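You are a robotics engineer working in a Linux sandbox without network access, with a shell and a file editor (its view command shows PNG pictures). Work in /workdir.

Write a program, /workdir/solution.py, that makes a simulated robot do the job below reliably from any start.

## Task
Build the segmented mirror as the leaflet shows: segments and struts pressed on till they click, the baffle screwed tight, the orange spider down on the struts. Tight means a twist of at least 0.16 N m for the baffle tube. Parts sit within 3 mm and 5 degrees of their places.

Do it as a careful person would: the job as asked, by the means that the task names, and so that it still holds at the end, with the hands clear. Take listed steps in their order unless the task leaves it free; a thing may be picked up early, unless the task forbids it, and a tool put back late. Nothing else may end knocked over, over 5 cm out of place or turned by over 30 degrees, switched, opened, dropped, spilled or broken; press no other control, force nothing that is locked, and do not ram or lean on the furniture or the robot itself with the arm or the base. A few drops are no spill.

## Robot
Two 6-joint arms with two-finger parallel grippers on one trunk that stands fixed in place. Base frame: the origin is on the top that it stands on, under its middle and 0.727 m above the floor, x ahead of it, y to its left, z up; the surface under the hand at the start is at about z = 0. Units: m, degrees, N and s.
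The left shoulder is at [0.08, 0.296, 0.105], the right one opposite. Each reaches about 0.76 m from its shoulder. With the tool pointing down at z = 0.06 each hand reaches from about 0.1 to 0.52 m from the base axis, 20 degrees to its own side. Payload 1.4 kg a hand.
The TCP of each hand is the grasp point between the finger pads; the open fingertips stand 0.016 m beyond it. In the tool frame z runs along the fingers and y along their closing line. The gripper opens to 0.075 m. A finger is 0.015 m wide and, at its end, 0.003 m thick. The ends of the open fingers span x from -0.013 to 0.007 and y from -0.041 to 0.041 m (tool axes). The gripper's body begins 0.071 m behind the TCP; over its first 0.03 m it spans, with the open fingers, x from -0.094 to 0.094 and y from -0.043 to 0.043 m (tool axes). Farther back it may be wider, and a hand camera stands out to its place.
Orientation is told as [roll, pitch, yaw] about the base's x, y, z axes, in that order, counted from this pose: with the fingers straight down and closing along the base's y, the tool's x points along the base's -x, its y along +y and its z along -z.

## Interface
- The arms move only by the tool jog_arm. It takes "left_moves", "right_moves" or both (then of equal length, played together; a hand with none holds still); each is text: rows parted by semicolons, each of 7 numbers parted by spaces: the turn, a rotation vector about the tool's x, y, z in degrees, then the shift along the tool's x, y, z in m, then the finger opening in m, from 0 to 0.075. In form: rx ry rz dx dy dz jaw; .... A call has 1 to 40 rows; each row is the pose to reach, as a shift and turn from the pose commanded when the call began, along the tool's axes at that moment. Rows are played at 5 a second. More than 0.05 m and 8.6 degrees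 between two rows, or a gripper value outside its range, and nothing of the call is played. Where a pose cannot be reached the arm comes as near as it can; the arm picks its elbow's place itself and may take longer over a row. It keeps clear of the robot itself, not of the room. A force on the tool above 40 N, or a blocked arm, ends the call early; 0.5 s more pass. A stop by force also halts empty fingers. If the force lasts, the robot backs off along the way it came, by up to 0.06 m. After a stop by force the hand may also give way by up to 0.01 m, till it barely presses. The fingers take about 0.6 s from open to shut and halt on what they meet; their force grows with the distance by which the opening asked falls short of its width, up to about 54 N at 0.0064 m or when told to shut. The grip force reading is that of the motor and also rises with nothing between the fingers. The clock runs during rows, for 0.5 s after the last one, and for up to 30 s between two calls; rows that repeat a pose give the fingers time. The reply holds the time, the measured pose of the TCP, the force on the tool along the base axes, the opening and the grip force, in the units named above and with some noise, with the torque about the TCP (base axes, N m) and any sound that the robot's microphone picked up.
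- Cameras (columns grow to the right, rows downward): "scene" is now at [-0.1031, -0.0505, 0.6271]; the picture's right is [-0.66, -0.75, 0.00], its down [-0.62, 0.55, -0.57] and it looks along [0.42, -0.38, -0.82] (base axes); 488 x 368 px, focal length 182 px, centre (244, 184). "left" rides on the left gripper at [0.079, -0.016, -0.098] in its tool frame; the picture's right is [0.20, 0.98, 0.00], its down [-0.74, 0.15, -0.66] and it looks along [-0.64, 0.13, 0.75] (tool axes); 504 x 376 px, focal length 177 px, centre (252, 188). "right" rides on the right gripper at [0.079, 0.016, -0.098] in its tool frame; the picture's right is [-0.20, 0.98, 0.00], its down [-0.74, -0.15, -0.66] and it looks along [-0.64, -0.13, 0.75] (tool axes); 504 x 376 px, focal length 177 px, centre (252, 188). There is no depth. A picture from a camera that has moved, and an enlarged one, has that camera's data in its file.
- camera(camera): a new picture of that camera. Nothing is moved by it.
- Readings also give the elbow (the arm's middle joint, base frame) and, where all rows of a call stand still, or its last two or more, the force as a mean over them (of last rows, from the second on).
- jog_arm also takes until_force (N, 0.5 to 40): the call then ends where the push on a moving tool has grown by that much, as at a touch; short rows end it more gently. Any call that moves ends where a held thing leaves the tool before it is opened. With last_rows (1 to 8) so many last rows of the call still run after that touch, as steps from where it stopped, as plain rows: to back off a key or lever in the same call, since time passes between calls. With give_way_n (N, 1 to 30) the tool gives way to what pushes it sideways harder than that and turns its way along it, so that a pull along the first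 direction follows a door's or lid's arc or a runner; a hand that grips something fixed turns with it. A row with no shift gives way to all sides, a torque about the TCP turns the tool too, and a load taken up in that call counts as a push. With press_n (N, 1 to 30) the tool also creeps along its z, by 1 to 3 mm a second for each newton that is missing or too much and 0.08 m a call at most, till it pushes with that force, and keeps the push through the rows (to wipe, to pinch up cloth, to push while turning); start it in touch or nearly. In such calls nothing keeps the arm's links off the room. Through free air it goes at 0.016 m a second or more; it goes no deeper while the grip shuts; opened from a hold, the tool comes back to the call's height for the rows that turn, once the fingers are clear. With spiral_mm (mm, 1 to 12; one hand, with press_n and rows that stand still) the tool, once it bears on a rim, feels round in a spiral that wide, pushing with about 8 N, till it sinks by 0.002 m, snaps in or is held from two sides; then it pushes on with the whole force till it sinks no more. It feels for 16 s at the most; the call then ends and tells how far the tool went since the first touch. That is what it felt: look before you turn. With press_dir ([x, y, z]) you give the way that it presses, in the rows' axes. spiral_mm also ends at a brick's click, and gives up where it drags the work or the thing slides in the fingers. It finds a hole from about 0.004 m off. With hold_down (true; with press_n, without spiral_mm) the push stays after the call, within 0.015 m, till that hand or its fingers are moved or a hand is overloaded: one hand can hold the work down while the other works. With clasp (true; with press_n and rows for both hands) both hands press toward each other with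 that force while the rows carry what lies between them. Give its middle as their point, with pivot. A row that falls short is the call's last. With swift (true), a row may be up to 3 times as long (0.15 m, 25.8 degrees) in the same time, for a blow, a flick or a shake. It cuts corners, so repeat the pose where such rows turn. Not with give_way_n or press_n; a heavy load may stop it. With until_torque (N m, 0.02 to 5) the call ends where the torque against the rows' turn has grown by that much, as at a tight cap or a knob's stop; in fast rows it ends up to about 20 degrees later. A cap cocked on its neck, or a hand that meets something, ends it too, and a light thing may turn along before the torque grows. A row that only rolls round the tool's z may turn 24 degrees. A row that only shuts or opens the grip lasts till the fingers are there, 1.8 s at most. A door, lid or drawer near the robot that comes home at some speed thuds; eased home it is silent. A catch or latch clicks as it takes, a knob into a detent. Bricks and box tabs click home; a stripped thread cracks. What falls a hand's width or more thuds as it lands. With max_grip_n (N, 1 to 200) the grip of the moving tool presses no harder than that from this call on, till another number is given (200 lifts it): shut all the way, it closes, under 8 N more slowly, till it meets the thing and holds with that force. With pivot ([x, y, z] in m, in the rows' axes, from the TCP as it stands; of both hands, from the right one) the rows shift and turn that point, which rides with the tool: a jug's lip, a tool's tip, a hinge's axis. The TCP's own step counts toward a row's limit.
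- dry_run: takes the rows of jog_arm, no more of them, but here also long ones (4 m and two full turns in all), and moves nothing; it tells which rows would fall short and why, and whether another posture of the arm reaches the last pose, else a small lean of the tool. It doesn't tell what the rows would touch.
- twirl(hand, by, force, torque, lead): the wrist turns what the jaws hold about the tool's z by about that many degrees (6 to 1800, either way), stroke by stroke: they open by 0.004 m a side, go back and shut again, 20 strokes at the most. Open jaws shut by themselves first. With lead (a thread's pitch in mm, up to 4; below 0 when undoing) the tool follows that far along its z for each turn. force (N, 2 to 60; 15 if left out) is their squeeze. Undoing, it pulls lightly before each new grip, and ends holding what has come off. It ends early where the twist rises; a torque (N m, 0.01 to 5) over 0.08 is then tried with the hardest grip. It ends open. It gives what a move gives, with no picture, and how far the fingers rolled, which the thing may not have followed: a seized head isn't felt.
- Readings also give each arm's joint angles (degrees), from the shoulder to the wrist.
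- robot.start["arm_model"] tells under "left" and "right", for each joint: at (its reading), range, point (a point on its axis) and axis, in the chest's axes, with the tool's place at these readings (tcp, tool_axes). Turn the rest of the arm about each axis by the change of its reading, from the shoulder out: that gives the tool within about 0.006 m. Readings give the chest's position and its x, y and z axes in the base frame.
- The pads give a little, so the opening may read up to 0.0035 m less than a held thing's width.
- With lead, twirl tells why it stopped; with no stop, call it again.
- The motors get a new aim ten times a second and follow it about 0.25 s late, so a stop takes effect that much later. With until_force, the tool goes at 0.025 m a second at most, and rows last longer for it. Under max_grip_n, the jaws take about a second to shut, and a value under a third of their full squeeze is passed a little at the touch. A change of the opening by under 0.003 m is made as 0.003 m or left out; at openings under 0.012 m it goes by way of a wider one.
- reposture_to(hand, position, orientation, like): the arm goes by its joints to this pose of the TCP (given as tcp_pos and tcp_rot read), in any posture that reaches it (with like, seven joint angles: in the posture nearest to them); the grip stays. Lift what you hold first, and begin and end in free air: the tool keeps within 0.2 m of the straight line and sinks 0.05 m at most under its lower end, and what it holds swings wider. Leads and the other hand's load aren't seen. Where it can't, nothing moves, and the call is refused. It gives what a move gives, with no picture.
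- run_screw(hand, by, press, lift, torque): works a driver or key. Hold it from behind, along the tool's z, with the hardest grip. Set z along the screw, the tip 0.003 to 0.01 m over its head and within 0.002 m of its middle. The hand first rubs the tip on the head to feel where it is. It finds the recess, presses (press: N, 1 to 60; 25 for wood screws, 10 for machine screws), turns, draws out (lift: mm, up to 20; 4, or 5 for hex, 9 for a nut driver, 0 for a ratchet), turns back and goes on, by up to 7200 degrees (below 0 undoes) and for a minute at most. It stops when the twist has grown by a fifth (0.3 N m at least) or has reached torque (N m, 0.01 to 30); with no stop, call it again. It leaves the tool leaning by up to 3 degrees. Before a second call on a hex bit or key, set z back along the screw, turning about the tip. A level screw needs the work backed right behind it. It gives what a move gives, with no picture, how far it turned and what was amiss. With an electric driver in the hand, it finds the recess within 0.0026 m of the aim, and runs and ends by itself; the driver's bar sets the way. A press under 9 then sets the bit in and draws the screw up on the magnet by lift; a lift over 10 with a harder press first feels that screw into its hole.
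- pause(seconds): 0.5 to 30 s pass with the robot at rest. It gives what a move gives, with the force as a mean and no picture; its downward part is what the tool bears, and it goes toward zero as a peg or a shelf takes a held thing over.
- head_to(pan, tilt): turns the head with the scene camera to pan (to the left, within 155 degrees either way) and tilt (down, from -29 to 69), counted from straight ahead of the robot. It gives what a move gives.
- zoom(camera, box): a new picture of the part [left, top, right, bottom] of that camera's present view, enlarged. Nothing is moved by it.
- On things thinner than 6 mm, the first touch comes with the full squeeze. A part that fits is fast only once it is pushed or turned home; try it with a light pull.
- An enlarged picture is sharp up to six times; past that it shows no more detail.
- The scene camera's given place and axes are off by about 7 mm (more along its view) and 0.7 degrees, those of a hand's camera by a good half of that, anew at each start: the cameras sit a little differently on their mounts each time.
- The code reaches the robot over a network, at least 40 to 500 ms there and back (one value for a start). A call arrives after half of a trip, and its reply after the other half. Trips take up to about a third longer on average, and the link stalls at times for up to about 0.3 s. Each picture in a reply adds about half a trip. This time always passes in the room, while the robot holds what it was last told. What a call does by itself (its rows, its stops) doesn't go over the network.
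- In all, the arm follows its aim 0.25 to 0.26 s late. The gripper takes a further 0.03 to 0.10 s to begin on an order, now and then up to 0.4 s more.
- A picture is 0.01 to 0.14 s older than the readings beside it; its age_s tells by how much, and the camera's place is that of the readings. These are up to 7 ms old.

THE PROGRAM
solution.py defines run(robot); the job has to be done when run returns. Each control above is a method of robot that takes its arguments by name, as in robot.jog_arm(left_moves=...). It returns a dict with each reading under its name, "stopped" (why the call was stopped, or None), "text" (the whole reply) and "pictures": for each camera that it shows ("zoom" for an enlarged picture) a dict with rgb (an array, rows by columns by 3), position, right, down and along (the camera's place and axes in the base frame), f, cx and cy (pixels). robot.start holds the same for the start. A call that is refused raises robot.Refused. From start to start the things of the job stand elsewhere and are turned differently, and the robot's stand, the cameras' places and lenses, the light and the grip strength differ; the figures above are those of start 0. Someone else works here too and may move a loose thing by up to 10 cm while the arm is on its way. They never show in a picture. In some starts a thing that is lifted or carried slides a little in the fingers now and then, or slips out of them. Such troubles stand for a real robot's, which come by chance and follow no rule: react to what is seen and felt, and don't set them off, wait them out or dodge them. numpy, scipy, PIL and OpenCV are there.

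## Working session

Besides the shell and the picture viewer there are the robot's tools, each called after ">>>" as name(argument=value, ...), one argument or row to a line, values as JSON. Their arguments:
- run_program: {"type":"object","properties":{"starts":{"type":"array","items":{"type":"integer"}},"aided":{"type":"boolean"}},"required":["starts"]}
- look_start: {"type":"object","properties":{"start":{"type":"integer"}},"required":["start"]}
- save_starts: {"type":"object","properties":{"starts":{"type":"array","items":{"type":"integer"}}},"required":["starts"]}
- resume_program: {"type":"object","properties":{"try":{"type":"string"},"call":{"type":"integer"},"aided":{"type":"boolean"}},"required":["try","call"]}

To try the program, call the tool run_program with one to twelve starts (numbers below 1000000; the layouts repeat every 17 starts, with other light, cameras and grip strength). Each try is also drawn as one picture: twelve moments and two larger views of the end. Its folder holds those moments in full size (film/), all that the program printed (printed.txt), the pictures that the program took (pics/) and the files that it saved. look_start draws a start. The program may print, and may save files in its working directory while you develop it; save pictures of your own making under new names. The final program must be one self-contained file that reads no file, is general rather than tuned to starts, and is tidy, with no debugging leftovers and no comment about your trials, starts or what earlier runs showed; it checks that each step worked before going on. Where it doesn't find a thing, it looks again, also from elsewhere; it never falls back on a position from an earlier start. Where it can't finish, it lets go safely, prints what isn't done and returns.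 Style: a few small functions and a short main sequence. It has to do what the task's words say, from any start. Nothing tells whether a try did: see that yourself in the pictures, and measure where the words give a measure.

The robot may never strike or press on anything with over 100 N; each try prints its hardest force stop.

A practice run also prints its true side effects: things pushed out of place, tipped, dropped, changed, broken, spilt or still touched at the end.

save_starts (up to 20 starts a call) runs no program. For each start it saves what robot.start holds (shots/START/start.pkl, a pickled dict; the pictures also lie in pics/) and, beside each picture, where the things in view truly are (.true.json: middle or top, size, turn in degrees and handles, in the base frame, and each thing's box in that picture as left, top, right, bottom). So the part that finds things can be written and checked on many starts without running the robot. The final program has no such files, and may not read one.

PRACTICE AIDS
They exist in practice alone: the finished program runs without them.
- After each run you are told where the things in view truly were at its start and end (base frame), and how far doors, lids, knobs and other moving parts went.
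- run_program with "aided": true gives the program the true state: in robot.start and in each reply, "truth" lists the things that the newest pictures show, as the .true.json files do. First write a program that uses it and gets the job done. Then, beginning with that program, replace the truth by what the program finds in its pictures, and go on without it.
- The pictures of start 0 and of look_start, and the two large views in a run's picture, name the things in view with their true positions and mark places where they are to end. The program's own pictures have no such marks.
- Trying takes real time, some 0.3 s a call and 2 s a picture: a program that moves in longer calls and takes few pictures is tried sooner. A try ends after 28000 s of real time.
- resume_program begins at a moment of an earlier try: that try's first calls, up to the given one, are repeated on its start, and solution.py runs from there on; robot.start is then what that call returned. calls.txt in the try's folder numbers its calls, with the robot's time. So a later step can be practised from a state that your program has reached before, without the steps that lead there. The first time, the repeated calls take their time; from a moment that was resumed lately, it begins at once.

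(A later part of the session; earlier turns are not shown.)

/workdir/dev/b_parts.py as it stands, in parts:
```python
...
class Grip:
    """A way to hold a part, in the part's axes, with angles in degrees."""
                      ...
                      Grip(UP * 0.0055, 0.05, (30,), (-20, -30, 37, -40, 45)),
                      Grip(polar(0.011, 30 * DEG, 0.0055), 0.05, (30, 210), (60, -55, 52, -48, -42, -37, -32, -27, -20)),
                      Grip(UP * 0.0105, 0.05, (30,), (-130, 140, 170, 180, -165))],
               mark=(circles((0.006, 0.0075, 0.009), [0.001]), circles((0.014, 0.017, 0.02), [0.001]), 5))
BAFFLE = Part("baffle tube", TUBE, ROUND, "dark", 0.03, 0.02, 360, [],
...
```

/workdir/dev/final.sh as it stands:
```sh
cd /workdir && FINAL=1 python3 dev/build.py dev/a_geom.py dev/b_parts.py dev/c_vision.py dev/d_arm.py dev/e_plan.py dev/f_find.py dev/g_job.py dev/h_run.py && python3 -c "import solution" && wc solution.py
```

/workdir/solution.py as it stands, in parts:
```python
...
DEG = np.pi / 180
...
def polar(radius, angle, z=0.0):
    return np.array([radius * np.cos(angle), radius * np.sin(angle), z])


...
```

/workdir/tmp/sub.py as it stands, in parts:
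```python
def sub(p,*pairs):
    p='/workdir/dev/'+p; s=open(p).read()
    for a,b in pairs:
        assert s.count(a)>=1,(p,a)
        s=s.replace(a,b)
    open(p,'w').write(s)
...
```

```bash
cd /workdir && sed -n 800,1130p solution.py
```

```text
def likeness(view, T, solids):
    """How well a thing's colours match at a pose; little, if most of it cannot be seen there."""
    shown = len(outline(view, T, solids)[0])
    whole = len(outline(view.unhidden(), T, solids)[0])
    return slide([view], [T], solids, grid(0, 1), 0.002).share * min(1, shown / max(0.6 * whole, 12))


def search(look, kind, centre, radius, wanted=1, allowed=lambda T: True):
    """Up to so many things of a kind round a centre: spotted in a whole picture, proved in a close one."""
    whole, found = look(), []
    places = spots(whole, kind.colour, kind.height, kind.size, centre, radius)
    guesses = [upright(place + UP * PLATE_TOP * (kind is BACKPLATE)) for place in places]
    yaws = np.arange(0, 360 / kind.turns, kind.yaw_step)
    rough = [slide([whole], turned(T, *yaws), kind.solids, grid(0.8 * kind.size, 0.004), 0.004)
             for T in list(filter(allowed, guesses))[:wanted + 11]]
    for match in sorted(rough, key=lambda m: -m.share)[:wanted + 2]:
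        T = match.pose
        if match.share > 0.2 and len(found) < wanted and allowed(T) and all(apart(T, F) > 0.04 for F in found):
            view = look(box_round(T, kind.solids, 0.03))
            refine = lambda guess: pinpoint(view, guess, kind, 0.008 if kind is BACKPLATE else 0.0003)
            best = refine(T)
            best = max([best] + [refine(best.pose @ rival) for rival in kind.rivals], key=strength)
            if best.share + likeness(view, best.pose, kind.solids) > 1.1:
                found.append(best.pose)
    return found


def resting(attitude, part):
    """A part's pose as it rests in this attitude with its middle over the origin."""
    T = attitude @ pose(-UP * part.length / 2)
    return raised(T, -min(apply(T, solid.corners)[:, 2].min() for solid in part.solids))


def fallen_poses(part, lean):
    """The ways that a part may lie on the origin, leaning by so many degrees."""
    spins = np.arange(0, 360 / part.turns, max(part.yaw_step, 8)) if lean < 60 else [0]
    headings = range(0, 360, 10 if len(spins) == 1 else 40) if lean else [0]
    return np.array([resting(spun, part) for heading in headings
                     for spun in turned(upright((0, 0, 0), heading * DEG) @ pose(turn=(0, lean * DEG, 0)), *spins)])


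def squared(T):
    """The pose made quite upright, if it stands nearly so on the bench."""
    return upright(T[:3, 3], yaw_of(T)) if tilt_of(T) < 10 * DEG and T[2, 3] < 0.009 else T


def wrong_way_round(view, T, part):
    """Whether the fine detail that marks one end of a part shows at its other end."""
    fine = ndimage.gaussian_gradient_magnitude(np.log(view.rgb.sum(2) + 30), 1.0)

    def detail(place, points):
        points = apply(place, points)
        pixels = view.pixels(points)
        sunk = view.depth(points) - view.first_hit(pixels, [(place, part.solids), *view.bodies])[1]
        shown = view.inside(pixels, 3) & (sunk < 0.003)
        return np.median(sample(fine, pixels[shown])) + 1e-4 if shown.sum() > 5 else np.nan

    if not part.mark:
        return False
    marked, plain, least = part.mark
    right, wrong = (detail(place, marked) / detail(place, plain) for place in (T, T @ end_for_end(part.length)))
    return wrong > least or right < least / 2.3


def fit_fallen(views, guess, part, doubt=1.0):
    """Fit a part that may lie anyhow."""
    middle = pose(UP * part.length / 2)
    spread = doubt * np.array([0.005] * 3 + [0.15, 0.15, 1e-4 if part.turns == ROUND else 0.15])
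    found = fit(views, guess @ middle, placed(inv(middle), part.solids), spread, 0.006 * doubt)
    return Fit(found.pose @ inv(middle), found.share, found.count)


def find_leaflet(views, plate):
    """The backplate's pose with its x axis toward the leaflet, and the leaflet's pose; None if it does not show."""
    options = []
    for frame, across in itertools.product(turned(plate, 0, 120, 240), np.arange(-0.16, 0.17, 0.08)):
        guesses = turned(frame @ pose((0.225, across, -PLATE_TOP)), *range(-102, -77, 4))
        options.append((slide(views, guesses, PAGE, grid(0.048, 0.008), 0.008), frame))
    match, frame = max(options, key=lambda option: strength(option[0]))
    if match.share > 0.22:
        return frame, fit(views, match.pose, PAGE, (0.01, 0.01, 0.001, 0.002, 0.002, 0.05), 0.008).pose


@dataclass(eq=False)
class Thing:
    kind: Kind
    pose: np.ndarray
    views: tuple = ()   # that show how it lies, if it has fallen
    unseen: bool = False


class Bench:
    """What stands where, as the working arm has it, and the looking that keeps this up to date."""

    def __init__(self, robot):
        self.robot, self.arms = robot, [Arm(robot, side) for side in ("left", "right")]
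        self.scene, self.skew = robot.start["pictures"]["scene"], np.eye(4)
        self.fixed = [(np.eye(4), MAST)] + [(pose(arm.chain.base), ARM_FOOT) for arm in self.arms]
        self.arm = self.plate = self.rack = self.held = self.grip = None
        self.built, self.loose, self.stands, self.tried = list(PLATE), [], [], []

    def bodies(self, without=()):
        """All that may hide something or be run into, but for the working arm."""
        bodies = self.fixed + [(np.eye(4), arm.solids()) for arm in self.arms if arm is not self.arm]
        bodies += [(T, solids) for T, solids in ((self.plate, self.built), (self.rack, RACK)) if T is not None]
        return [body for body in bodies + [(thing.pose, thing.kind.solids) for thing in self.loose]
                if not any(body[0] is T for T in without)]

    def obstacles(self, without=(), level=0.0):
        """The same with the bench's top, which counts as high as a strut until the rack is found."""
        top = block((-1, 1), (-1, 1), (-0.1, 0.135 if self.rack is None else level))
        return self.bodies(without) + [(np.eye(4), [top]), (self.plate, WALL), (pose(self.arm.chain.base), SHOULDER)]

    def from_above(self, points=None):
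        picture = photograph(self.robot, "scene", View(self.scene, self.skew @ told_camera(self.scene)), points)
        if points is None:
            self.scene = picture
        own = [(np.eye(4), self.arm.solids())] if self.arm else []
        return View(picture, self.skew @ told_camera(picture), self.bodies() + own)

    def from_hand(self, points=None, without=()):
        return self.arm.look(points, self.bodies(without))

    def go(self, goal, load=(), room=-0.002):
        """Bring the tool to a pose by a clear way."""
        posture, ok = self.arm.reaches(goal)
        balls = np.vstack([hand_balls(self.arm.jaw, self.arm.mount[:3, 3]), *load])
        if not ok[0] or clearance(self.arm, posture, balls, self.obstacles())[0] < room:
            raise Trouble("a pose is out of reach")
        if not self.arm.follow(route(self.arm, posture[0], balls, self.obstacles())):
            raise Trouble("the arm was stopped on its way")

    def find_backplate(self):
        """Draw both arms in, find the backplate and choose the arm that stands nearest to it."""
        for arm in self.arms:
            draw_in(arm)
        pan = self.robot.start["head pan, tilt"][0]
        for turn in (0, 45, -45, 90, -90):
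            if turn:
                self.robot.head_to(pan=float(np.clip(pan + turn, -150, 150)), tilt=55)
            for self.plate in search(self.from_above, BACKPLATE, (0.25, 0), 0.6):
                self.skew = pose(UP * (PLATE_TOP - self.plate[2, 3]))
                self.plate = upright(apply(self.skew, self.plate[:3, 3]), yaw_of(self.plate))
                self.arm = min(self.arms, key=lambda arm: apart(pose(arm.chain.base), self.plate))
                return
        raise Trouble("the backplate was not found")

    def calibrate(self):
        """Learn the arm's errors from views of the backplate; return these views."""
        arm, first, views = self.arm, self.plate, []
        heading = bearing(self.plate[:3, 3] - arm.chain.base)
        for back, height, yaw, tilt in ((0.01, 0.16, 0, 15), (0.01, 0.085, 0, 0), (0, 0.08, 75, 0),
                                        (0, 0.08, -75, 0), (0, 0.1, 0, 28), (0.01, 0.165, 0, 15)):
            tip = self.plate[:3, 3] * (1, 1, 0) - polar(back, heading, -height)
            arm.follow(arm.reaches(grasp_pose(tip, heading + yaw * DEG, tilt * DEG))[0])
            if len(views) == 1:
                arm.find_fingers()
            views.append((arm.look(), arm.read_q))
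            if len(views) > 1:
                self.sight_backplate(views[-1][0], first=not arm.sightings)
        if len(arm.sightings) < 3:
            raise Trouble("the hand camera does not make out the backplate")
        for view, read_q in views:
            view.camera, view.bodies = arm.camera(read_q), [(arm.tool_at(read_q), hand_solids(OPEN))]
        self.skew = self.plate @ inv(first) @ self.skew
        return [view for view, _ in views[1:]]

    def orient(self, views):
        """Settle where the backplate has its sockets, and which of them points to the leaflet."""
        self.plate = max(turned(self.plate, 0, 60), key=lambda T: strength(fit(views, T, PLATE, [0.001] * 6, 0.002)))
        for view in views:
            view.bodies.append((self.plate, PLATE))
        found = find_leaflet(views + [self.from_above()], self.plate)
        if not found:
            draw_in(self.arm)
            found = find_leaflet([self.from_hand(), self.from_above()], self.plate)
        if not found:
            raise Trouble("the leaflet was not found")
        self.plate = found[0]
        self.fixed.append((found[1], TENT))

    def sight_backplate(self, view, first):
        """Fit the backplate in a view of the hand camera and put the arm's errors right by it."""
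        pitches, rises, span = ((-6, 0, 6), (-0.012, 0, 0.012), 0.051) if first else ((0,), (0,), 0.021)
        axis, spread = self.plate[:3, :3].T @ self.arm.tool[:3, 1], [0.01] * 3 + [0.05] * 3
        guesses = [raised(T, rise) for pitch in pitches for rise in rises
                   for T in turned(self.plate @ pose(turn=axis * pitch * DEG), *range(-6, 7, 3))]
        rough = slide([view], guesses, PLATE, grid(span, 0.003))
        seen = fit([view], fit([view], rough.pose, PLATE, spread, 0.006).pose, PLATE, spread, 0.002)
        if seen.share > 0.7:
            self.arm.sightings.append((self.arm.read_q, inv(view.camera) @ seen.pose))
            self.plate = self.arm.calibrate(seen.pose)

    def holds(self, T, room):
        """Whether a known body comes as near as this to a point."""
        return any(solid.gap(apply(inv(place), T[:3, 3])) < room for place, solids in self.bodies() for solid in solids)

    def free_for(self, T, room=0.012):
        """Whether a thing that is not yet known could stand here."""
        local = apply(inv(self.plate), T[:3, 3])
        return -0.32 < local[0] < 0.36 and norm(local[:2]) > 0.098 + room and not self.holds(raised(T, 0.01), room)

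    def look_for(self, kind, wanted, look):
        """Search one view for more things of a kind, and note them."""
        for T in search(look, kind, self.plate[:2, 3], 0.58, wanted, self.free_for) if wanted > 0 else []:
            self.stands.append(T[:3, 3].copy())
            if kind is FULL_RACK:
                self.rack = T
                self.loose += [Thing(STRUT, T @ cup) for cup in CUPS]
            else:
                self.loose.append(Thing(kind, T))

    def missing(self, kind, count):
        return int(self.rack is None) if kind is FULL_RACK else count - sum(t.kind is kind for t in self.loose)

    def views_of(self, point):
        """Pictures of a point's surroundings from the hand camera, from three sides."""
        heading, views = bearing(point - self.arm.chain.base), []
        for turn in (60, 0, -60):
            for tilt, distance in itertools.product((10, 30, -15, 45, 60), (0.14, 0.1, 0.19)):
                try:
                    self.go(backed(grasp_pose(point, heading + turn * DEG, tilt * DEG), distance), room=0.015)
                except Trouble:
                    continue
                views.append(self.from_hand())
                break
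        return views

    def suspects(self, views, part, centre, radius):
        """Patches of a part's colour that no known thing accounts for."""
        places = []
        for view in views:
            found = spots(view, part.colour, 0.012, part.size, centre, radius)
            hits = view.first_hit(view.pixels(found + 0.012 * UP), view.bodies)[0]
            for place in [p for p, hit in zip(found, hits) if not hit or hit.colour not in (part.colour, None)][:4]:
                if all(norm(place - other) > max(0.02, part.length / 3) for other in places):
                    places.append(place)
        return places

    def find_fallen(self, part, views, places):
        """The best fit of a part that lies anyhow near one of these places, on the bench or on the backplate."""
        rough, top = [], 0.16 if part is SPIDER else 0.052
        for place, lean in itertools.product(places, part.leans):
            heights = np.arange(0, top if apart(pose(place), self.plate) < 0.16 else 0.01, 0.008)
            shifts = (grid(max(0.024, 0.4 * part.length), 0.004) + UP * heights[:, None, None]).reshape(-1, 3)
            rough.append(slide(views, pose(place) @ fallen_poses(part, lean), part.solids, shifts, 0.004))
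        fits = [fit_fallen(views, fit_fallen(views, match.pose @ rival, part).pose, part, 0.4)
                for match in sorted(rough, key=strength)[-6:] for rival in [np.eye(4), *part.rivals]]
        fits = [found for found in fits if found.share > 0.65 and self.may_lie(part, found.pose)]
        return max(fits, key=strength, default=None)

    def may_lie(self, part, T):
        """Whether a part could lie thus: outside of all known bodies, and on the bench or on the backplate."""
        middle = T @ pose(UP * part.length / 2)
        lowest = min(apply(T, solid.corners)[:, 2].min() for solid in part.solids)
        return not self.holds(middle, -0.001) and (abs(lowest) < 0.02 or apart(middle, self.plate) < 0.11)

    def seek(self, part, last_seen):
        """Find a part that has been dropped or moved: close by at first, then wherever the scene camera hints."""
        for point in itertools.chain([apply(last_seen, UP * part.length / 2) * (1, 1, 0)], self.hints(part)):
            views = self.views_of(point + 0.015 * UP)
            found = views and self.find_fallen(part, views, [point] + self.suspects(views, part, point, 0.16))
            if found:
                if part.mark and found.pose[:3, 2] @ last_seen[:3, 2] < -0.5:
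                    found.pose = found.pose @ end_for_end(part.length)
                self.loose.append(Thing(part, squared(found.pose), tuple(views)))
                return

    def hints(self, part):
        """Places where the scene camera sees something like a stray part, the likeliest first."""
        view = self.from_above()
        places = [p for p in self.suspects([view], part, self.plate[:2, 3], 0.55) if self.free_for(pose(p), 0)]
        guesses = [T for lean in part.leans for T in fallen_poses(part, lean)]
        shifts = grid(max(0.024, 0.4 * part.length), 0.004)
        matches = [slide([view], pose(place) @ guesses, part.solids, shifts, 0.004) for place in places]
        for match in sorted(matches, key=strength, reverse=True)[:3]:
            yield apply(match.pose, UP * part.length / 2) * (1, 1, 0)

    def step_back(self, swing):
        """Draw the hand in and up, swung by so many degrees from the backplate; tell whether it got there."""
        heading = bearing(self.plate[:3, 3] - self.arm.chain.base) + swing * DEG
        for radius in (0.18, 0.25):
            try:
                self.go(grasp_pose(self.arm.chain.base + polar(radius, heading, 0.175), heading, 20 * DEG), room=0.015)
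            except Trouble:
                continue
            return True
        return False

    def survey(self, needs):
        """Look round with both cameras, from one place after another, until these things are known."""
        for swing in (None, 45, -45, 90, -90, 20, -20, 0):
            if swing is not None and not self.step_back(swing):
                continue
            for look in (self.from_above, self.from_hand):
                whole = look()
                for kind, count in needs.items():
                    whole.bodies = self.bodies() + whole.bodies
                    self.look_for(kind, self.missing(kind, count), lambda p=None: whole if p is None else look(p))
                if all(self.missing(*need) <= 0 for need in needs.items()):
                    return


# ---------------------------------------------------------------- choosing a grip

def holds(part, grip, tilt):
    """The tool's poses in a part's axes: a row of headings for each turn of the part that looks alike."""
    tip = grip.tip + UP * np.copysign(0.006 * np.sin(tilt * DEG), np.cos(tilt * DEG))
    row = [backed(grasp_pose(tip, heading * DEG, tilt * DEG), -grip.depth) for heading in grip.headings]
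    return alike(np.eye(4), part)[:, None] @ row


def alike(T, part):
    return np.array(turned(T, *np.arange(0, 360, 360 / part.turns)))


def merit(bench, part, grip, tools, without=()):
    """How well each tool pose suits for taking or leaving a part; minus infinity where it does not."""
    arm, shape, tools = bench.arm, tools.shape[:-2], tools.reshape(-1, 4, 4)
    stages = [backed(tools, share * part.standoff) for share in (0, 0.2, 0.5, 1)] + [raised(tools, part.lead + 0.025)]
    q, ok = arm.reaches(stages)
    q, ok = q.reshape(len(stages), -1, 6), ok.reshape(len(stages), -1).all(0)
    ok &= np.ptp(q, axis=0).max(1) < 60 * DEG
    room = np.full(len(tools), -np.inf)
    if ok.any():
        balls = np.vstack([hand_balls(grip.width + spare, arm.mount[:3, 3]) for spare in (-0.002, 0.014)])
        rooms = clearance(arm, q[:, ok].reshape(-1, 6), balls, bench.obstacles(without, -0.006))
        room[ok] = rooms.reshape(len(stages), -1).min(0)
    score = 100 * np.minimum(room, 0.008) - 0.2 * q[0, :, 5] ** 2 - 2 * np.maximum(q[0, :, 2] - 142 * DEG, 0)
```

```bash
cd /workdir && sed -n 1130,1561p solution.py
```

```text
    score = 100 * np.minimum(room, 0.008) - 0.2 * q[0, :, 5] ** 2 - 2 * np.maximum(q[0, :, 2] - 142 * DEG, 0)
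    score -= 8 * (room < -0.002)
    for tool in bench.tried:
        score -= (steps_apart(tool, tools, 0.02, 18) < 1) * (4 if without else 2)
    return np.where(room > (-0.005 if without else 0.001), score, -np.inf).reshape(shape)


def choose(bench, part, place):
    """The loose part and the grip that suit best for a place, or else for bringing a part to a better spot."""
    options, things = [], [thing for thing in bench.loose if thing.kind is part]
    things = [thing for thing in things if apart(thing.pose, bench.plate) < 0.1] or things
    for rank, (grip, tilt) in enumerate((grip, tilt) for grip in part.grips for tilt in grip.tilts):
        tools, there = holds(part, grip, tilt), -2.5 if abs(tilt) < STEEPEST else -6
        if grip is part.grips[0]:
            there = np.maximum(merit(bench, part, grip, place @ tools).max(0), there)
        for thing in things:
            scores = merit(bench, part, grip, thing.pose @ tools, [thing.pose]) + there
            options.append((scores.max() - 0.15 * rank, thing, grip, tools.reshape(-1, 4, 4)[scores.argmax()]))
        score, *choice = max(options, key=lambda option: option[0])
        if rank >= 2 and score > 0.5:
            break
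    if score == -np.inf:
        raise Trouble(f"no {part.name} can be gripped")
    return choice


def hold_tilt(in_hand):
    """By how many degrees the hand leans on a part that sits thus in it."""
    return np.arctan2(-in_hand[0, 2], -in_hand[2, 2]) / DEG


def good_places(bench, places):
    """Those places that suit the part as it sits in the fingers, the best first and each in its best turn."""
    part = bench.held.kind
    options = np.array([alike(place, part) for place in places]).reshape(-1, part.turns, 4, 4)
    scores = merit(bench, part, bench.grip, options @ inv(bench.held.pose)) if len(options) else []
    ranking = sorted(zip(scores, options), key=lambda pair: -pair[0].max())
    return [turns[score.argmax()] for score, turns in ranking if score.max() > -3.1]


def easy_to_take(bench, part, place):
    """Whether a part that rests here can be gripped so that it can be brought a step nearer to its seat."""
    lean = tilt_of(place) / DEG
    return any(merit(bench, part, grip, place @ holds(part, grip, tilt)).max() > -1
               for grip in (part.grips[:1] if lean < 1 else part.grips)
               for tilt in grip.tilts if abs(tilt) < max(STEEPEST, lean - 30))


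# ---------------------------------------------------------------- taking a part

def locate(bench, thing):
    """Put a loose thing's pose right from a close look; look round for it if it is gone."""
    part, known = thing.kind, thing.pose.copy()
    racked = [other for other in bench.loose if other.kind is STRUT and not other.views
              and any(apart(other.pose, bench.rack @ cup) < 0.005 for cup in CUPS)]
    group = [(thing.pose, part.solids)]
    if thing in racked:
        group = [(other.pose, STICK) for other in racked] + [(bench.rack, RACK)]
    solids = [solid for T, pieces in group for solid in placed(inv(known) @ T, pieces)]
    view = bench.from_hand(box_round(known, part.solids, 0.03), [T for T, _ in group])
    if tilt_of(known) > 5 * DEG:
        seen = fit_fallen([view], fit_fallen([view, *thing.views], known, part).pose, part, 0.2)
    else:
        seen = pinpoint(view, known, part, 0.004, solids)
        if thing not in racked:
            seen.pose = upright(seen.pose[:3, 3], yaw_of(seen.pose))
    if seen.share + likeness(view, seen.pose, solids) < 1:
        bench.loose.remove(thing)
        bench.seek(part, known)
        raise Trouble(f"the {part.name} was not where it had been")
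    for T, _ in group:
        T[:] = seen.pose @ inv(known) @ T
    if thing.views and wrong_way_round(view, thing.pose, part):
        thing.pose = squared(thing.pose @ end_for_end(part.length))
        raise Trouble(f"the {part.name} lies the other way round")


def gripping(bench):
    return abs(bench.arm.width + 0.001 - bench.grip.width) < 0.004


def check_grip(bench):
    if not gripping(bench):
        raise Trouble(f"the {bench.held.kind.name} is not in the fingers")


PADS = pose((0, 0, 0.008))


def fit_held(view, tool, held, swing=33):
    """How a part sits in the fingers now: much as before, slid down, or also swung between the pads."""
    pads, solids = tool @ PADS, placed(inv(PADS) @ held.pose, held.kind.solids)
    aside, sinks = np.cross(pads[:3, 1], UP), -UP * np.arange(-0.004, 0.025, 0.001)[:, None]
    pitched = [pads @ pose(turn=(0, pitch * DEG, 0)) for pitch in range(-swing, swing + 1, 3)]
    sunk = slide([view], [pads], solids, sinks, 0.001)
    swung = slide([view], pitched, solids, np.vstack([sinks[::2] + aside * x for x in (-0.002, 0, 0.002)]), 0.0015)
    options = []
    for guess, reach, pitch, odds in ((pads, 0.001, 0.002, 1), (pads, 0.003, 0.002, 1),
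                                      (sunk.pose, 0.003, 0.002, 0.9), (swung.pose, 0.004, 0.1, 0.8)):
        found = fit([view], guess, solids, (0.001, 0.0005, 0.001, 0.01, pitch, 0.01), reach)
        options.append((odds * strength(found) / (1 + (aside @ (found.pose - pads)[:3, 3] / 0.008) ** 2), found))
    best = max(options, key=lambda option: option[0])[1]
    if best.share > 0.35:
        return inv(tool) @ best.pose @ inv(PADS) @ held.pose
    if swing < 90:
        return fit_held(view, tool, held, 90)
    held.unseen = True
    raise Trouble(f"the {held.kind.name} cannot be made out in the fingers")


def look_at_held(bench, *others):
    """Measure the held part anew, in a picture that also shows it at these other poses."""
    arm, held, before = bench.arm, bench.held, bench.held.pose
    check_grip(bench)
    view = bench.from_hand(np.vstack([box_round(T, held.kind.solids, 0.025) for T in (arm.tool @ before, *others)]))
    held.pose = fit_held(view, arm.tool, held)
    if norm(turn_of(inv(before) @ held.pose)) > 10 * DEG:
        raise Trouble(f"the {held.kind.name} has turned in the fingers")
    return view


def lift(bench):
    """Lift the gripped part; first draw it out if it has slid under the backplate's rim."""
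    arm, part = bench.arm, bench.held.kind
    balls = apply(inv(bench.plate) @ arm.tool @ bench.held.pose, np.array(part.balls)[:, :3])
    covered = 0.117 - norm(balls[balls[:, 2] < -0.012, :2], axis=1).min(initial=1)
    if covered > 0:
        arm.shift(pose(polar(covered, bearing(arm.tool[:3, 3] - bench.plate[:3, 3]), 0.002)) @ arm.tool)
    arm.shift(raised(arm.tool, part.lead + 0.025))


def pick(bench, part, place):
    """Take a part of this kind and lift it."""
    arm = bench.arm
    thing, bench.grip, hold = choose(bench, part, place)
    bench.tried.append(thing.pose @ hold)
    arm.jaw = bench.grip.width + 0.014
    bench.go(backed(thing.pose @ hold, part.standoff))
    warily = {"until_force": 20} if tilt_of(thing.pose) > 5 * DEG else {}
    for distance in (part.standoff / 2, 0):
        locate(bench, thing)
        if not arm.shift(backed(thing.pose @ hold, distance), **warily):
            arm.shift(backed(arm.tool, part.standoff / 2))
            raise Trouble(f"the hand was stopped on its way to the {part.name}")
        arm.settle(backed(thing.pose @ hold, distance), within=0.001)
    arm.grip(0)
    bench.loose.remove(thing)
    in_hand = inv(arm.tool) @ thing.pose
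    bench.held = Thing(part, pose((0, -(in_hand @ hold @ PADS)[1, 3], 0)) @ in_hand, thing.views)
    check_grip(bench)
    bench.tried.pop()
    lift(bench)
    look_at_held(bench)


# ---------------------------------------------------------------- setting a part down

def carry(bench, goal):
    """Bring the held part to a pose by a clear way."""
    balls = np.array(bench.held.kind.balls)
    balls[:, :3] = apply(bench.held.pose, balls[:, :3])
    bench.go(goal @ inv(bench.held.pose), [balls])


def bring(bench, goal):
    """Take the held part straight to a pose close by, and exactly so."""
    arm, held = bench.arm, bench.held
    if not arm.shift(goal @ inv(held.pose)):
        raise Trouble(f"the {held.kind.name} was stopped on its way")
    arm.settle(goal @ inv(held.pose), held.pose[:3, 3], 0.0007)


def lower(bench, place, depth=0.004, give=0.005):
    """Take the held part straight down to a depth below its place, or till it is held up; tell its height."""
    arm = bench.arm
    offset = lambda: (arm.tool @ bench.held.pose)[:3, 3] - place[:3, 3]
    slack = arm.read[2, 3] - arm.aim[2, 3]
    for _ in range(100):
        borne = arm.read[2, 3] - arm.aim[2, 3] - slack > give or norm(arm.force) > 25
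        if borne or offset()[2] < -depth or not arm.send([pose(np.r_[-0.6 * offset()[:2], -0.002]) @ arm.aim]):
            break
    check_grip(bench)
    return offset()[2]


def let_go(bench):
    """Ease the push, open the fingers and draw the hand back."""
    arm, part = bench.arm, bench.held.kind
    arm.send([arm.read] * 2)
    arm.grip(bench.grip.width + 0.01)
    bench.held = None
    arm.shift(backed(arm.tool, part.standoff))


def free_spot(bench):
    """A pose on the bench for the held part from which it is easy to grip, as nearly upright as can be."""
    arm, part = bench.arm, bench.held.kind
    ground = Solid([point * (1, 1, 0) + UP * z for point in (*bench.stands, arm.chain.base) for z in (-1, 1)])
    spots = [upright(arm.chain.base + polar(radius, angle), angle)
             for radius in np.arange(0.22, 0.43, 0.04) for angle in np.radians(range(-140, 141, 8))]
    spots = sorted((T for T in spots if ground.gap(T[:3, 3]) < 0 and bench.free_for(T, 0.05)),
                   key=lambda T: apart(T, arm.tool))
    for lean in part.rests:
        spins = range(0, 360, 15) if lean % 180 else range(0, 360 // part.turns, 20)
        attitudes = [resting(upright((0, 0, 0), spin * DEG) @ pose(turn=(0, lean * DEG, 0)), part) for spin in spins]
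        for first in range(0, len(spots), 4):
            places = np.array([T @ attitude for T in spots[first:first + 4] for attitude in attitudes])
            places = places[room_round(places, np.array(part.balls), bench.bodies()) > 0.03]
            for place in good_places(bench, places):
                if easy_to_take(bench, part, place):
                    return place
    raise Trouble(f"there is no spot to put the {part.name} down")


def put_down(bench):
    """Set the held part on a free spot of the bench, to take it anew."""
    arm, held = bench.arm, bench.held
    place = free_spot(bench)
    carry(bench, raised(place, held.kind.lead + 0.025))
    if not held.unseen:
        look_at_held(bench)
    bring(bench, raised(place, 0.01))
    lower(bench, place, 0.012, 0.004)
    T = arm.tool @ held.pose
    let_go(bench)
    if held.views or held.unseen or tilt_of(place) > DEG:
        bench.seek(held.kind, T)
    else:
        bench.loose.append(Thing(held.kind, upright(T[:3, 3], yaw_of(T))))


# ---------------------------------------------------------------- putting a part on

def sight_backplate(bench, view, part_pose, part):
    """The backplate's pose in a view that also shows a part."""
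    view = copy.copy(view)
    view.bodies = [body for body in view.bodies if body[0] is not bench.plate] + [(part_pose, part.solids)]
    found = fit([view], bench.plate, bench.built, (0.003, 0.003, 0.001, 0.005, 0.005, 0.01), 0.004)
    if found.share < 0.35:
        raise Trouble("the backplate cannot be made out")
    return found.pose


def sight_place(bench, seat):
    """A seat's pose, from the same picture as the held part's."""
    view = look_at_held(bench, bench.plate @ seat)
    return sight_backplate(bench, view, bench.arm.tool @ bench.held.pose, bench.held.kind) @ seat


def feel_for_seat(bench, place):
    """Feel round with a part that bears on the rim of its seat; tell where that leaves the seat."""
    arm = bench.arm
    arm.send([arm.read])
    arm.send([arm.aim] * 3, press_n=8, spiral_mm=4, press_dir=[float(c) for c in -arm.aim[2, :3]])
    return pose(((arm.tool @ bench.held.pose)[:3, 3] - place[:3, 3]) * (1, 1, 0)) @ place


def press(bench):
    """Push the held part down till it clicks."""
    arm = bench.arm
    for _ in range(14):
        if any("snap" in sound or "click" in sound for sound in arm.heard):
            return
        if norm(arm.force) > 33 or not arm.send([raised(arm.aim, -0.0015)]):
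            break
    if not any("snap" in sound or "click" in sound for sound in arm.heard):
        raise Trouble(f"the {bench.held.kind.name} did not click")


def sweep(bench, place):
    """The postures that turn the baffle clockwise as far as the arm can, from about where the hand is."""
    arm, tip = bench.arm, apply(place, BAFFLE.grips[0].tip)
    headings = bearing(tip - arm.chain.base) + np.radians(np.arange(110, -111, -10))
    tools = np.array([grasp_pose(tip, heading) for heading in headings])
    postures, ok = arm.reaches(tools)
    ok &= clearance(arm, postures, hand_balls(0.05, arm.mount[:3, 3]), bench.obstacles()) > 0.005
    if not ok.any():
        raise Trouble("the hand has no room to turn the baffle")
    stretches = ndimage.label(ok)[0]
    nearest = (norm(turn_of(inv(arm.tool) @ tools), axis=1) + 10 * ~ok).argmin()
    return postures[stretches == stretches[nearest]]


def stroke(bench, postures, **options):
    """Grip the baffle anew at the first posture and turn it through them; tell how far it went."""
    arm = bench.arm
    arm.send([arm.read])
    arm.grip(bench.grip.width + 0.013)
    arm.follow(postures[abs(postures - arm.q).max(1).argmin()::-1])
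    arm.grip(0, force=30)
    check_grip(bench)
    arm.follow(postures, **options)
    return abs(arm.q - postures[0])[5]


def resists(arm):
    """Whether what the fingers hold stands a firm twist."""
    arm.send([arm.aim @ pose(turn=(0, 0, 5 * DEG))] * 3)
    return arm.twist > 0.33


def screw(bench, place):
    """Turn the baffle down its thread until it is tight; undo it if it jams at the start."""
    arm, postures, turns = bench.arm, sweep(bench, place), 0
    for _ in range(40):
        turns += stroke(bench, postures, until_torque=0.4) / (2 * np.pi)
        if (arm.reply["stopped"] or arm.twist > 0.25) and resists(arm) or turns > 5:
            break
    if turns < 1.5:
        for _ in range(2 + int(2 * np.pi * turns / max(np.ptp(postures[:, 5]), 0.5))):
            stroke(bench, postures[::-1])
        raise Trouble("the baffle jammed on its thread")
    if arm.twist < 0.33:
        raise Trouble("the baffle does not get tight")


def check_seated(bench, part, seat):
    """See from a picture that a part sits on its seat; if not, it counts as loose again."""
    place = bench.plate @ seat
    view = bench.from_hand(box_round(place, part.solids, 0.04))
    seen = max((fit_fallen([view], raised(place, rise), part, 0.5) for rise in (0, 0.006, 0.012)), key=strength)
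    miss = inv(sight_backplate(bench, view, seen.pose, part) @ seat) @ seen.pose
    if seen.share < 0.4:
        bench.seek(part, place)
    elif norm(miss[:3, 3]) > 0.004 or tilt_of(miss) > 2.5 * DEG:
        bench.loose.append(Thing(part, seen.pose, (view,)))
    else:
        return
    raise Trouble(f"the {part.name} is not down on its seat")


def put_on(bench, seat):
    """Set the held part on its seat, given in the backplate's axes, and make it fast."""
    arm, held, part = bench.arm, bench.held, bench.held.kind
    carry(bench, raised(bench.plate @ seat, part.lead + 0.025))
    bench.tried.append(bench.plate @ seat @ inv(held.pose))
    for height in (part.lead + 0.012, part.lead + 0.004):
        bring(bench, raised(sight_place(bench, seat), height))
    place = sight_place(bench, seat)
    arm.heard.clear()
    if lower(bench, place) > part.lead / 2:
        place = feel_for_seat(bench, place)
        if lower(bench, place) > part.lead / 2:
            raise Trouble(f"the {part.name} does not find its seat")
    if part is BAFFLE:
        screw(bench, place)
    elif part is not SPIDER:
        press(bench)
    let_go(bench)
    if part is SPIDER:
        check_seated(bench, part, seat)


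def recover(bench):
    """After a mishap, come clear, and look for a part that has left the fingers."""
    arm, held = bench.arm, bench.held
    arm.send([arm.read])
    if held and gripping(bench):
        arm.shift(raised(arm.tool, held.kind.lead + 0.015))
    elif held:
        lost, bench.held = arm.tool @ held.pose, None
        arm.grip(bench.grip.width + 0.014)
        arm.shift(backed(arm.tool, 0.04))
        bench.seek(held.kind, lost)


def well_held(bench):
    """Whether the part sits in the fingers so that it can be put on."""
    held, grip = bench.held, bench.held.kind.grips[0]
    return bench.grip is grip and not held.unseen and min(grip.tilts) - 10 < hold_tilt(held.pose) < max(grip.tilts) + 6


def mount(bench, part, seat):
    """Fetch a part and put it on, trying again after each mishap."""
    bench.tried.clear()
    for _ in range(20):
        if not bench.held and bench.missing(part, 1) > 0:
            bench.survey({part: 1})
        if not bench.held and bench.missing(part, 1) > 0:
            raise Trouble(f"no {part.name} is to be found")
        try:
            if not bench.held:
                pick(bench, part, bench.plate @ seat)
            for place in good_places(bench, [bench.plate @ seat]) if well_held(bench) else []:
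                put_on(bench, inv(bench.plate) @ place)
                bench.built += placed(inv(bench.plate) @ place, part.solids)
                return
            put_down(bench)
        except Trouble as trouble:
            print(f"{trouble}; trying again")
            recover(bench)
    raise Trouble(f"the {part.name} could not be put on")


def stand_clear(bench):
    """Set down whatever is still held, and draw the hand back from the mirror."""
    arm = bench.arm
    if bench.held:
        try:
            put_down(bench)
        except Trouble:
            if bench.held:
                lower(bench, upright((arm.tool @ bench.held.pose)[:3, 3] * (1, 1, 0)), 0.02)
                let_go(bench)
    for swing in (60, -60, 35, -35, 0):
        if bench.step_back(swing):
            return


STEPS = ([(SEGMENT, peg) for peg in PEGS] + [(BAFFLE, pose(UP * 0.002))] + [(STRUT, socket) for socket in SOCKETS]
         + [(SPIDER, pose(UP * 0.1165))])


def run(robot):
    bench, steps = Bench(robot), list(STEPS)
    try:
        bench.find_backplate()
        bench.orient(bench.calibrate())
        bench.survey({FULL_RACK: 1, SEGMENT: 6, BAFFLE: 1, SPIDER: 1})
        if bench.rack is None:
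            raise Trouble("the strut rack was not found")
        while steps:
            mount(bench, *steps[0])
            steps.pop(0)
        print("The mirror is built.")
    except (Trouble, robot.Refused) as trouble:
        print(f"Stopped: {trouble}. Not done:", ", ".join(part.name for part, _ in steps))
    if bench.arm:
        try:
            stand_clear(bench)
        except (Trouble, robot.Refused) as trouble:
            print(f"The hand is not clear: {trouble}.")
```

```bash
cd /workdir && cat tmp/sub.py && cat > tmp/p_line.py <<'EOF'
from sub import sub
sub('b_parts.py', ("""                      Grip(polar(0.011, 30 * DEG, 0.0055), 0.05, (30, 210), (60, -55, 52, -48, -42, -37, -32, -27, -20)),
""", """                      Grip(polar(0.011, 30 * DEG, 0.0055), 0.05, (30, 210),
                           (60, -55, 52, -48, -42, -37, -32, -27, -20)),
"""))
EOF
cd tmp && python3 p_line.py && cd .. && sh dev/final.sh && awk 'length>120' solution.py | wc -l && grep -n "#dev\|#dbg\|open(\|import os\|pickle\|truth" solution.py; cp solution.py tmp/final_v2.py; cat tmp/e_drop.py; cat tmp/e.py; cat tmp/e1.py
```

```text
def sub(p,*pairs):
    p='/workdir/dev/'+p; s=open(p).read()
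    for a,b in pairs:
        assert s.count(a)>=1,(p,a)
        s=s.replace(a,b)
    open(p,'w').write(s)
def between(p,a,b,new):
    p='/workdir/dev/'+p; s=open(p).read(); i=s.index(a); j=s.index(b,i+1) if b else len(s)
    open(p,'w').write(s[:i]+new+s[j:])
 1562  9530 75787 solution.py
0
def drop(b,part,seat,where,tilt=0):
    pick(b,part,b.plate@seat); arm=b.arm
    if where is None: P=raised(free_spot(b),0.035)
    else:
        rad=bearing(b.loose[-1].pose[:3,3]-b.plate[:3,3])+where[1]*DEG if b.loose else 0
        Ps=np.array([upright(b.plate[:3,3]*(1,1,0)+polar(where[0],rad+d*DEG,where[2]),a*DEG) for d in (0,30,-30) for a in range(0,360,20)])
        q,ok=arm.reaches(Ps@inv(b.held.pose)); P=Ps[(abs(q[:,5])+abs(q[:,4]-np.pi/2)+10*~ok+0.01*np.arange(len(q))).argmin()]
    carry(b,P)
    if tilt: arm.shift(arm.tool@pose(turn=(0,tilt*DEG,0)))
    print('#### drop',part.name,fmt(arm.tool@b.held.pose))
    arm.grip(0.07); n=len(b.loose); recover(b)
    print('#### truth',[(t['centre'],t['yaw'],t['tilt']) for t in SEEKS[-1][3] if part.name.split()[-1] in t['name']])
    if len(b.loose)>n: print('#### found',fmt(inv(b.skew)@b.loose[-1].pose@pose(UP*part.length/2)),b.loose[-1].kind.name)
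def run(robot):
    global VERB; VERB=False
    robot=ROBOT[0]=Counting(robot); b=resume(robot,*RESUME)
    try:
        for k,where,tilt in CASES:
            part,seat=STEPS[k]
            if where=='no': mount(b,part,seat); continue
            others=[t for t in b.loose if t.kind is part]
            drop(b,part,seat,where,tilt); checkpoint(b,f'd{k}')
            hidden=[t for t in others if t in b.loose and not t.views]
            for t in hidden: t.kind=copy.copy(part)
            try: mount(b,part,seat)
            finally:
                for t in hidden: t.kind=part
            checkpoint(b,k+1)
    except Trouble as t: print('FAILED',t)
    finally: save()
RESUME=None
LAST=11
def run(robot):
    global VERB; VERB=False
    robot=ROBOT[0]=Counting(robot); b=None
    try:
        if RESUME: b=resume(robot,*RESUME); first=RESUME[1]
        else:
            b=Bench(robot); first=0
            b.find_backplate(); b.orient(b.calibrate()); print('errors',np.round(b.arm.error[:12]/DEG,2),np.round(b.arm.error[12:]*1e3,1))
            b.survey({FULL_RACK:1,SEGMENT:6,BAFFLE:1,SPIDER:1}); truth_check(b)
        for k in range(first,LAST):
            checkpoint(b,k); mount(b,*STEPS[k])
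        checkpoint(b,LAST); stand_clear(b); print('parked',fmt(b.arm.tool))
    except Trouble as t: print('FAILED',t)
    finally:
        save(error=b.arm and b.arm.error,mount=b.arm and b.arm.mount,plate=b.plate)
RESUME=('049_start137',5)
LAST=6
def run(robot):
    global VERB; VERB=False
    robot=ROBOT[0]=Counting(robot); b=None
    try:
        if RESUME: b=resume(robot,*RESUME); first=RESUME[1]
        else:
            b=Bench(robot); first=0
            b.find_backplate(); b.orient(b.calibrate()); print('errors',np.round(b.arm.error[:12]/DEG,2),np.round(b.arm.error[12:]*1e3,1))
            b.survey({FULL_RACK:1,SEGMENT:6,BAFFLE:1,SPIDER:1}); truth_check(b)
        for k in range(first,LAST):
            checkpoint(b,k); mount(b,*STEPS[k])
        checkpoint(b,LAST); stand_clear(b); print('parked',fmt(b.arm.tool))
    except Trouble as t: print('FAILED',t)
    finally:
        save(error=b.arm and b.arm.error,mount=b.arm and b.arm.mount,plate=b.plate)
```

>>> run_program(
  starts=[500,501,502,503,504,505],
)

```text
start 500: the program ran to its end; ended at 823 s after 530 calls; force stops 0; side effects: none; picture: runs/055_start500/film.png
truly, at the start (base frame, m): secondary mirror spider middle [0.666, -0.573, 0.014], turned 16.0 degrees; mirror segment middle [0.368, -0.443, 0.008], turned -139.0 degrees; mirror segment middle [0.063, -0.093, 0.008], turned 151.0 degrees; mirror segment middle [0.193, -0.192, 0.008], turned 143.0 degrees; mirror segment middle [0.245, -0.119, 0.008], turned -142.0 degrees; mirror segment middle [0.183, -0.364, 0.008], turned -115.0 degrees; mirror segment middle [0.207, -0.047, 0.008], turned 128.0 degrees; baffle tube middle [0.457, -0.469, 0.028], turned -53.0 degrees; carbon strut middle [0.513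, -0.4, 0.069], turned -45.0 degrees; carbon strut middle [0.548, -0.435, 0.069], turned -45.0 degrees; carbon strut middle [0.583, -0.47, 0.069], turned -45.0 degrees
truly, at the end (base frame, m): secondary mirror spider middle [0.389, -0.249, 0.159], turned 75.0 degrees; mirror segment middle [0.424, -0.204, 0.04], turned -105.0 degrees; mirror segment middle [0.373, -0.218, 0.04], turned 135.0 degrees; mirror segment middle [0.36, -0.268, 0.04], turned 135.0 degrees; mirror segment middle [0.46, -0.241, 0.04], turned -165.0 degrees; mirror segment middle [0.397, -0.305, 0.04], turned -45.0 degrees; mirror segment middle [0.447, -0.291, 0.04], turned 75.0 degrees; baffle tube middle [0.41, -0.255, 0.056], turned -21.0 degrees; carbon strut middle [0.474, -0.191, 0.094], turned 0.0 degrees; carbon strut middle [0.323, -0.231, 0.094], turned -15.0 degrees; carbon strut middle [0.433, -0.341, 0.094], turned -30.0 degrees; coil shield middle [-0.113, 0.156, 0.01], turned -45.0 degrees; valve core middle [-0.17, 0.226, 0.046], turned -45.0 degrees
the mirror segment was not where it had been; trying again
The mirror is built.

start 501: the program ran to its end; ended at 1044 s after 580 calls; force stops 0; side effects: none; picture: runs/055_start501/film.png
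truly, at the start (base frame, m): secondary mirror spider middle [0.5, -0.593, 0.014], turned 170.0 degrees; mirror segment middle [0.264, -0.323, 0.008], turned 41.0 degrees; mirror segment middle [0.136, -0.102, 0.008], turned 32.0 degrees; mirror segment middle [0.015, -0.151, 0.008], turned 15.0 degrees; mirror segment middle [0.19, -0.201, 0.008], turned 34.0 degrees; mirror segment middle [0.241, 0.132, 0.008], turned -152.0 degrees; mirror segment middle [0.147, 0.044, 0.008], turned 54.0 degrees; baffle tube middle [0.215, -0.412, 0.028], turned 90.0 degrees; carbon strut middle [0.442, -0.329, 0.069], turned -45.0 degrees; carbon strut middle [0.477, -0.364, 0.069], turned -45.0 degrees; carbon strut middle [0.513, -0.4, 0.069], turned -45.0 degrees; leaflet middle [0.517, -0.051, 0.133], turned -43.0 degrees
truly, at the end (base frame, m): secondary mirror spider middle [0.346, -0.206, 0.159], turned -165.0 degrees; mirror segment middle [0.353, -0.134, 0.04], turned 75.0 degrees; mirror segment middle [0.39, -0.17, 0.04], turned 15.0 degrees; mirror segment middle [0.289, -0.197, 0.04], turned 15.0 degrees; mirror segment middle [0.303, -0.147, 0.04], turned 75.0 degrees; mirror segment middle [0.326, -0.234, 0.04], turned 135.0 degrees; mirror segment middle [0.376, -0.221, 0.04], turned 15.0 degrees; baffle tube middle [0.339, -0.184, 0.056], turned 136.0 degrees; carbon strut middle [0.403, -0.12, 0.094], turned 15.0 degrees; carbon strut middle [0.252, -0.161, 0.094], turned 16.0 degrees; carbon strut middle [0.363, -0.271, 0.094], turned -31.0 degrees; leaflet middle [0.517, -0.051, 0.133], turned -43.0 degrees; coil shield middle [-0.184, 0.226, 0.01], turned -45.0 degrees
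the hand was stopped on its way to the mirror segment; trying again
the mirror segment does not find its seat; trying again
the mirror segment does not find its seat; trying again
the mirror segment was not where it had been; trying again
The mirror is built.

start 502: the program ran to its end; ended at 1629 s after 778 calls; force stops 0; side effects: none; picture: runs/055_start502/film.png
truly, at the start (base frame, m): secondary mirror spider middle [0.213, -0.093, 0.014], turned -162.0 degrees; mirror segment middle [0.323, 0.426, 0.008], turned 120.0 degrees; mirror segment middle [0.151, 0.229, 0.008], turned -150.0 degrees; mirror segment middle [0.437, 0.366, 0.008], turned 22.0 degrees; mirror segment middle [0.271, 0.293, 0.008], turned 23.0 degrees; mirror segment middle [0.498, 0.628, 0.008], turned 65.0 degrees; baffle tube middle [0.058, 0.142, 0.028], turned -129.0 degrees; carbon strut middle [0.237, 0.124, 0.069], turned -135.0 degrees; carbon strut middle [0.202, 0.088, 0.069], turned -135.0 degrees; carbon strut middle [0.166, 0.053, 0.069], turned -135.0 degrees; leaflet middle [0.569, 0.097, 0.133], turned -127.0 degrees
truly, at the end (base frame, m): secondary mirror spider middle [0.213, -0.093, 0.014], turned -162.0 degrees; mirror segment middle [0.345, 0.19, 0.04], turned 45.0 degrees; mirror segment middle [0.419, 0.263, 0.04], turned -74.0 degrees; mirror segment middle [0.395, 0.176, 0.04], turned -15.0 degrees; mirror segment middle [0.368, 0.277, 0.04], turned 105.0 degrees; mirror segment middle [0.432, 0.213, 0.04], turned 45.0 degrees; mirror segment middle [0.332, 0.24, 0.04], turned -75.0 degrees; baffle tube middle [0.382, 0.226, 0.056], turned -89.0 degrees; carbon strut middle [0.445, 0.163, 0.094], turned -105.0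 degrees; carbon strut middle [0.405, 0.313, 0.094], turned -75.0 degrees; carbon strut middle [0.235, 0.429, 0.006], turned -84.0 degrees; computer board middle [-0.093, -0.122, 0.02], turned -140.0 degrees
the mirror segment was not where it had been; trying again
the strut did not click; trying again
the strut has turned in the fingers; trying again
the strut did not click; trying again
the strut has turned in the fingers; trying again
the strut was not where it had been; trying again
the strut lies the other way round; trying again
the strut lies the other way round; trying again
the strut lies the other way round; trying again
the hand was stopped on its way to the strut; trying again
the hand was stopped on its way to the strut; trying again
the hand was stopped on its way to the strut; trying again
the hand was stopped on its way to the strut; trying again
the hand was stopped on its way to the strut; trying again
the hand was stopped on its way to the strut; trying again
the hand was stopped on its way to the strut; trying again
Stopped: the strut could not be put on. Not done: strut, spider

start 503: the program ran to its end; ended at 753 s after 531 calls; force stops 0; side effects: none; picture: runs/055_start503/film.png
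truly, at the start (base frame, m): secondary mirror spider middle [0.449, -0.553, 0.014], turned 127.0 degrees; mirror segment middle [0.252, -0.096, 0.008], turned -103.0 degrees; mirror segment middle [0.23, -0.285, 0.008], turned 178.0 degrees; mirror segment middle [0.278, -0.372, 0.008], turned -39.0 degrees; mirror segment middle [0.151, -0.194, 0.008], turned -141.0 degrees; mirror segment middle [-0.002, -0.198, 0.008], turned 76.0 degrees; mirror segment middle [0.179, -0.002, 0.008], turned -91.0 degrees; baffle tube middle [0.239, -0.447, 0.028], turned 36.0 degrees; carbon strut middle [0.477, -0.364, 0.069], turned -45.0 degrees; carbon strut middle [0.513, -0.4, 0.069], turned -45.0 degrees; carbon strut middle [0.548, -0.435, 0.069], turned -45.0 degrees; leaflet middle [0.57, -0.152, 0.133], turned -50.0 degrees
truly, at the end (base frame, m): secondary mirror spider middle [0.381, -0.241, 0.159], turned -165.0 degrees; mirror segment middle [0.412, -0.256, 0.04], turned -105.0 degrees; mirror segment middle [0.338, -0.182, 0.04], turned -105.0 degrees; mirror segment middle [0.388, -0.169, 0.04], turned -45.0 degrees; mirror segment middle [0.325, -0.233, 0.04], turned -166.0 degrees; mirror segment middle [0.361, -0.269, 0.04], turned -45.0 degrees; mirror segment middle [0.425, -0.206, 0.04], turned -105.0 degrees; baffle tube middle [0.375, -0.219, 0.056], turned 100.0 degrees; carbon strut middle [0.438, -0.156, 0.094], turned 0.0 degrees; carbon strut middle [0.288, -0.196, 0.094], turned 15.0 degrees; carbon strut middle [0.398, -0.306, 0.094], turned -31.0 degrees; coil shield middle [-0.148, 0.191, 0.01], turned -45.0 degrees; valve core middle [-0.205, 0.262, 0.046], turned -45.0 degrees
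the mirror segment was not where it had been; trying again
the hand was stopped on its way to the mirror segment; trying again
The mirror is built.

start 504: the program ran to its end; ended at 720 s after 501 calls; force stops 0; side effects: none; picture: runs/055_start504/film.png
truly, at the start (base frame, m): secondary mirror spider middle [0.671, 0.395, 0.014], turned 62.0 degrees; mirror segment middle [0.178, 0.28, 0.008], turned 91.0 degrees; mirror segment middle [0.46, 0.235, 0.008], turned 0.0 degrees; mirror segment middle [0.396, 0.073, 0.008], turned 150.0 degrees; mirror segment middle [0.107, 0.128, 0.008], turned 118.0 degrees; mirror segment middle [0.271, -0.088, 0.008], turned 177.0 degrees; mirror segment middle [0.251, 0.173, 0.008], turned -87.0 degrees; baffle tube middle [0.35, 0.135, 0.028], turned -140.0 degrees; carbon strut middle [0.47, 0.442, 0.069], turned 45.0 degrees; carbon strut middle [0.506, 0.477, 0.069], turned 45.0 degrees; carbon strut middle [0.541, 0.513, 0.069], turned 45.0 degrees; leaflet middle [0.223, 0.558, 0.133], turned 46.0 degrees
truly, at the end (base frame, m): secondary mirror spider middle [0.31, 0.355, 0.159], turned 45.0 degrees; mirror segment middle [0.375, 0.326, 0.04], turned 165.0 degrees; mirror segment middle [0.312, 0.39, 0.04], turned 45.0 degrees; mirror segment middle [0.275, 0.353, 0.04], turned -135.0 degrees; mirror segment middle [0.339, 0.289, 0.04], turned 165.0 degrees; mirror segment middle [0.288, 0.303, 0.04], turned 165.0 degrees; mirror segment middle [0.362, 0.376, 0.04], turned -15.0 degrees; baffle tube middle [0.325, 0.339, 0.056], turned -95.0 degrees; carbon strut middle [0.262, 0.403, 0.094], turned 45.0 degrees; carbon strut middle [0.302, 0.252, 0.094], turned 0.0 degrees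; carbon strut middle [0.412, 0.363, 0.094], turned 30.0 degrees; coil shield middle [-0.085, -0.184, 0.01], turned 45.0 degrees; leaflet middle [0.223, 0.558, 0.133], turned 46.0 degrees
The mirror is built.

start 505: the program ran to its end; ended at 735 s after 515 calls; force stops 0; side effects: none; picture: runs/055_start505/film.png
truly, at the start (base frame, m): secondary mirror spider middle [0.627, -0.657, 0.014], turned -131.0 degrees; mirror segment middle [0.26, -0.277, 0.008], turned -24.0 degrees; mirror segment middle [0.15, -0.213, 0.008], turned -104.0 degrees; mirror segment middle [0.35, -0.37, 0.008], turned 149.0 degrees; mirror segment middle [0.248, -0.163, 0.008], turned -24.0 degrees; mirror segment middle [0.286, -0.071, 0.008], turned -55.0 degrees; mirror segment middle [0.103, -0.028, 0.008], turned 69.0 degrees; baffle tube middle [0.443, -0.505, 0.028], turned -161.0 degrees; carbon strut middle [0.513, -0.4, 0.069], turned -45.0 degrees; carbon strut middle [0.548, -0.435, 0.069], turned -45.0 degrees; carbon strut middle [0.583, -0.47, 0.069], turned -45.0 degrees
truly, at the end (base frame, m): secondary mirror spider middle [0.427, -0.239, 0.159], turned -45.0 degrees; mirror segment middle [0.373, -0.218, 0.04], turned -45.0 degrees; mirror segment middle [0.424, -0.204, 0.04], turned 75.0 degrees; mirror segment middle [0.46, -0.241, 0.04], turned -45.0 degrees; mirror segment middle [0.447, -0.291, 0.04], turned -105.0 degrees; mirror segment middle [0.36, -0.268, 0.04], turned -46.0 degrees; baffle tube middle [0.41, -0.255, 0.056], turned -178.0 degrees; carbon strut middle [0.474, -0.191, 0.094], turned 0.0 degrees; carbon strut middle [0.323, -0.231, 0.094], turned 0.0 degrees; coil shield middle [-0.113, 0.156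, 0.01], turned -45.0 degrees; valve core middle [-0.17, 0.226, 0.046], turned -45.0 degrees; leaflet middle [0.56, -0.128, 0.133], turned -45.0 degrees
The mirror is built.
```

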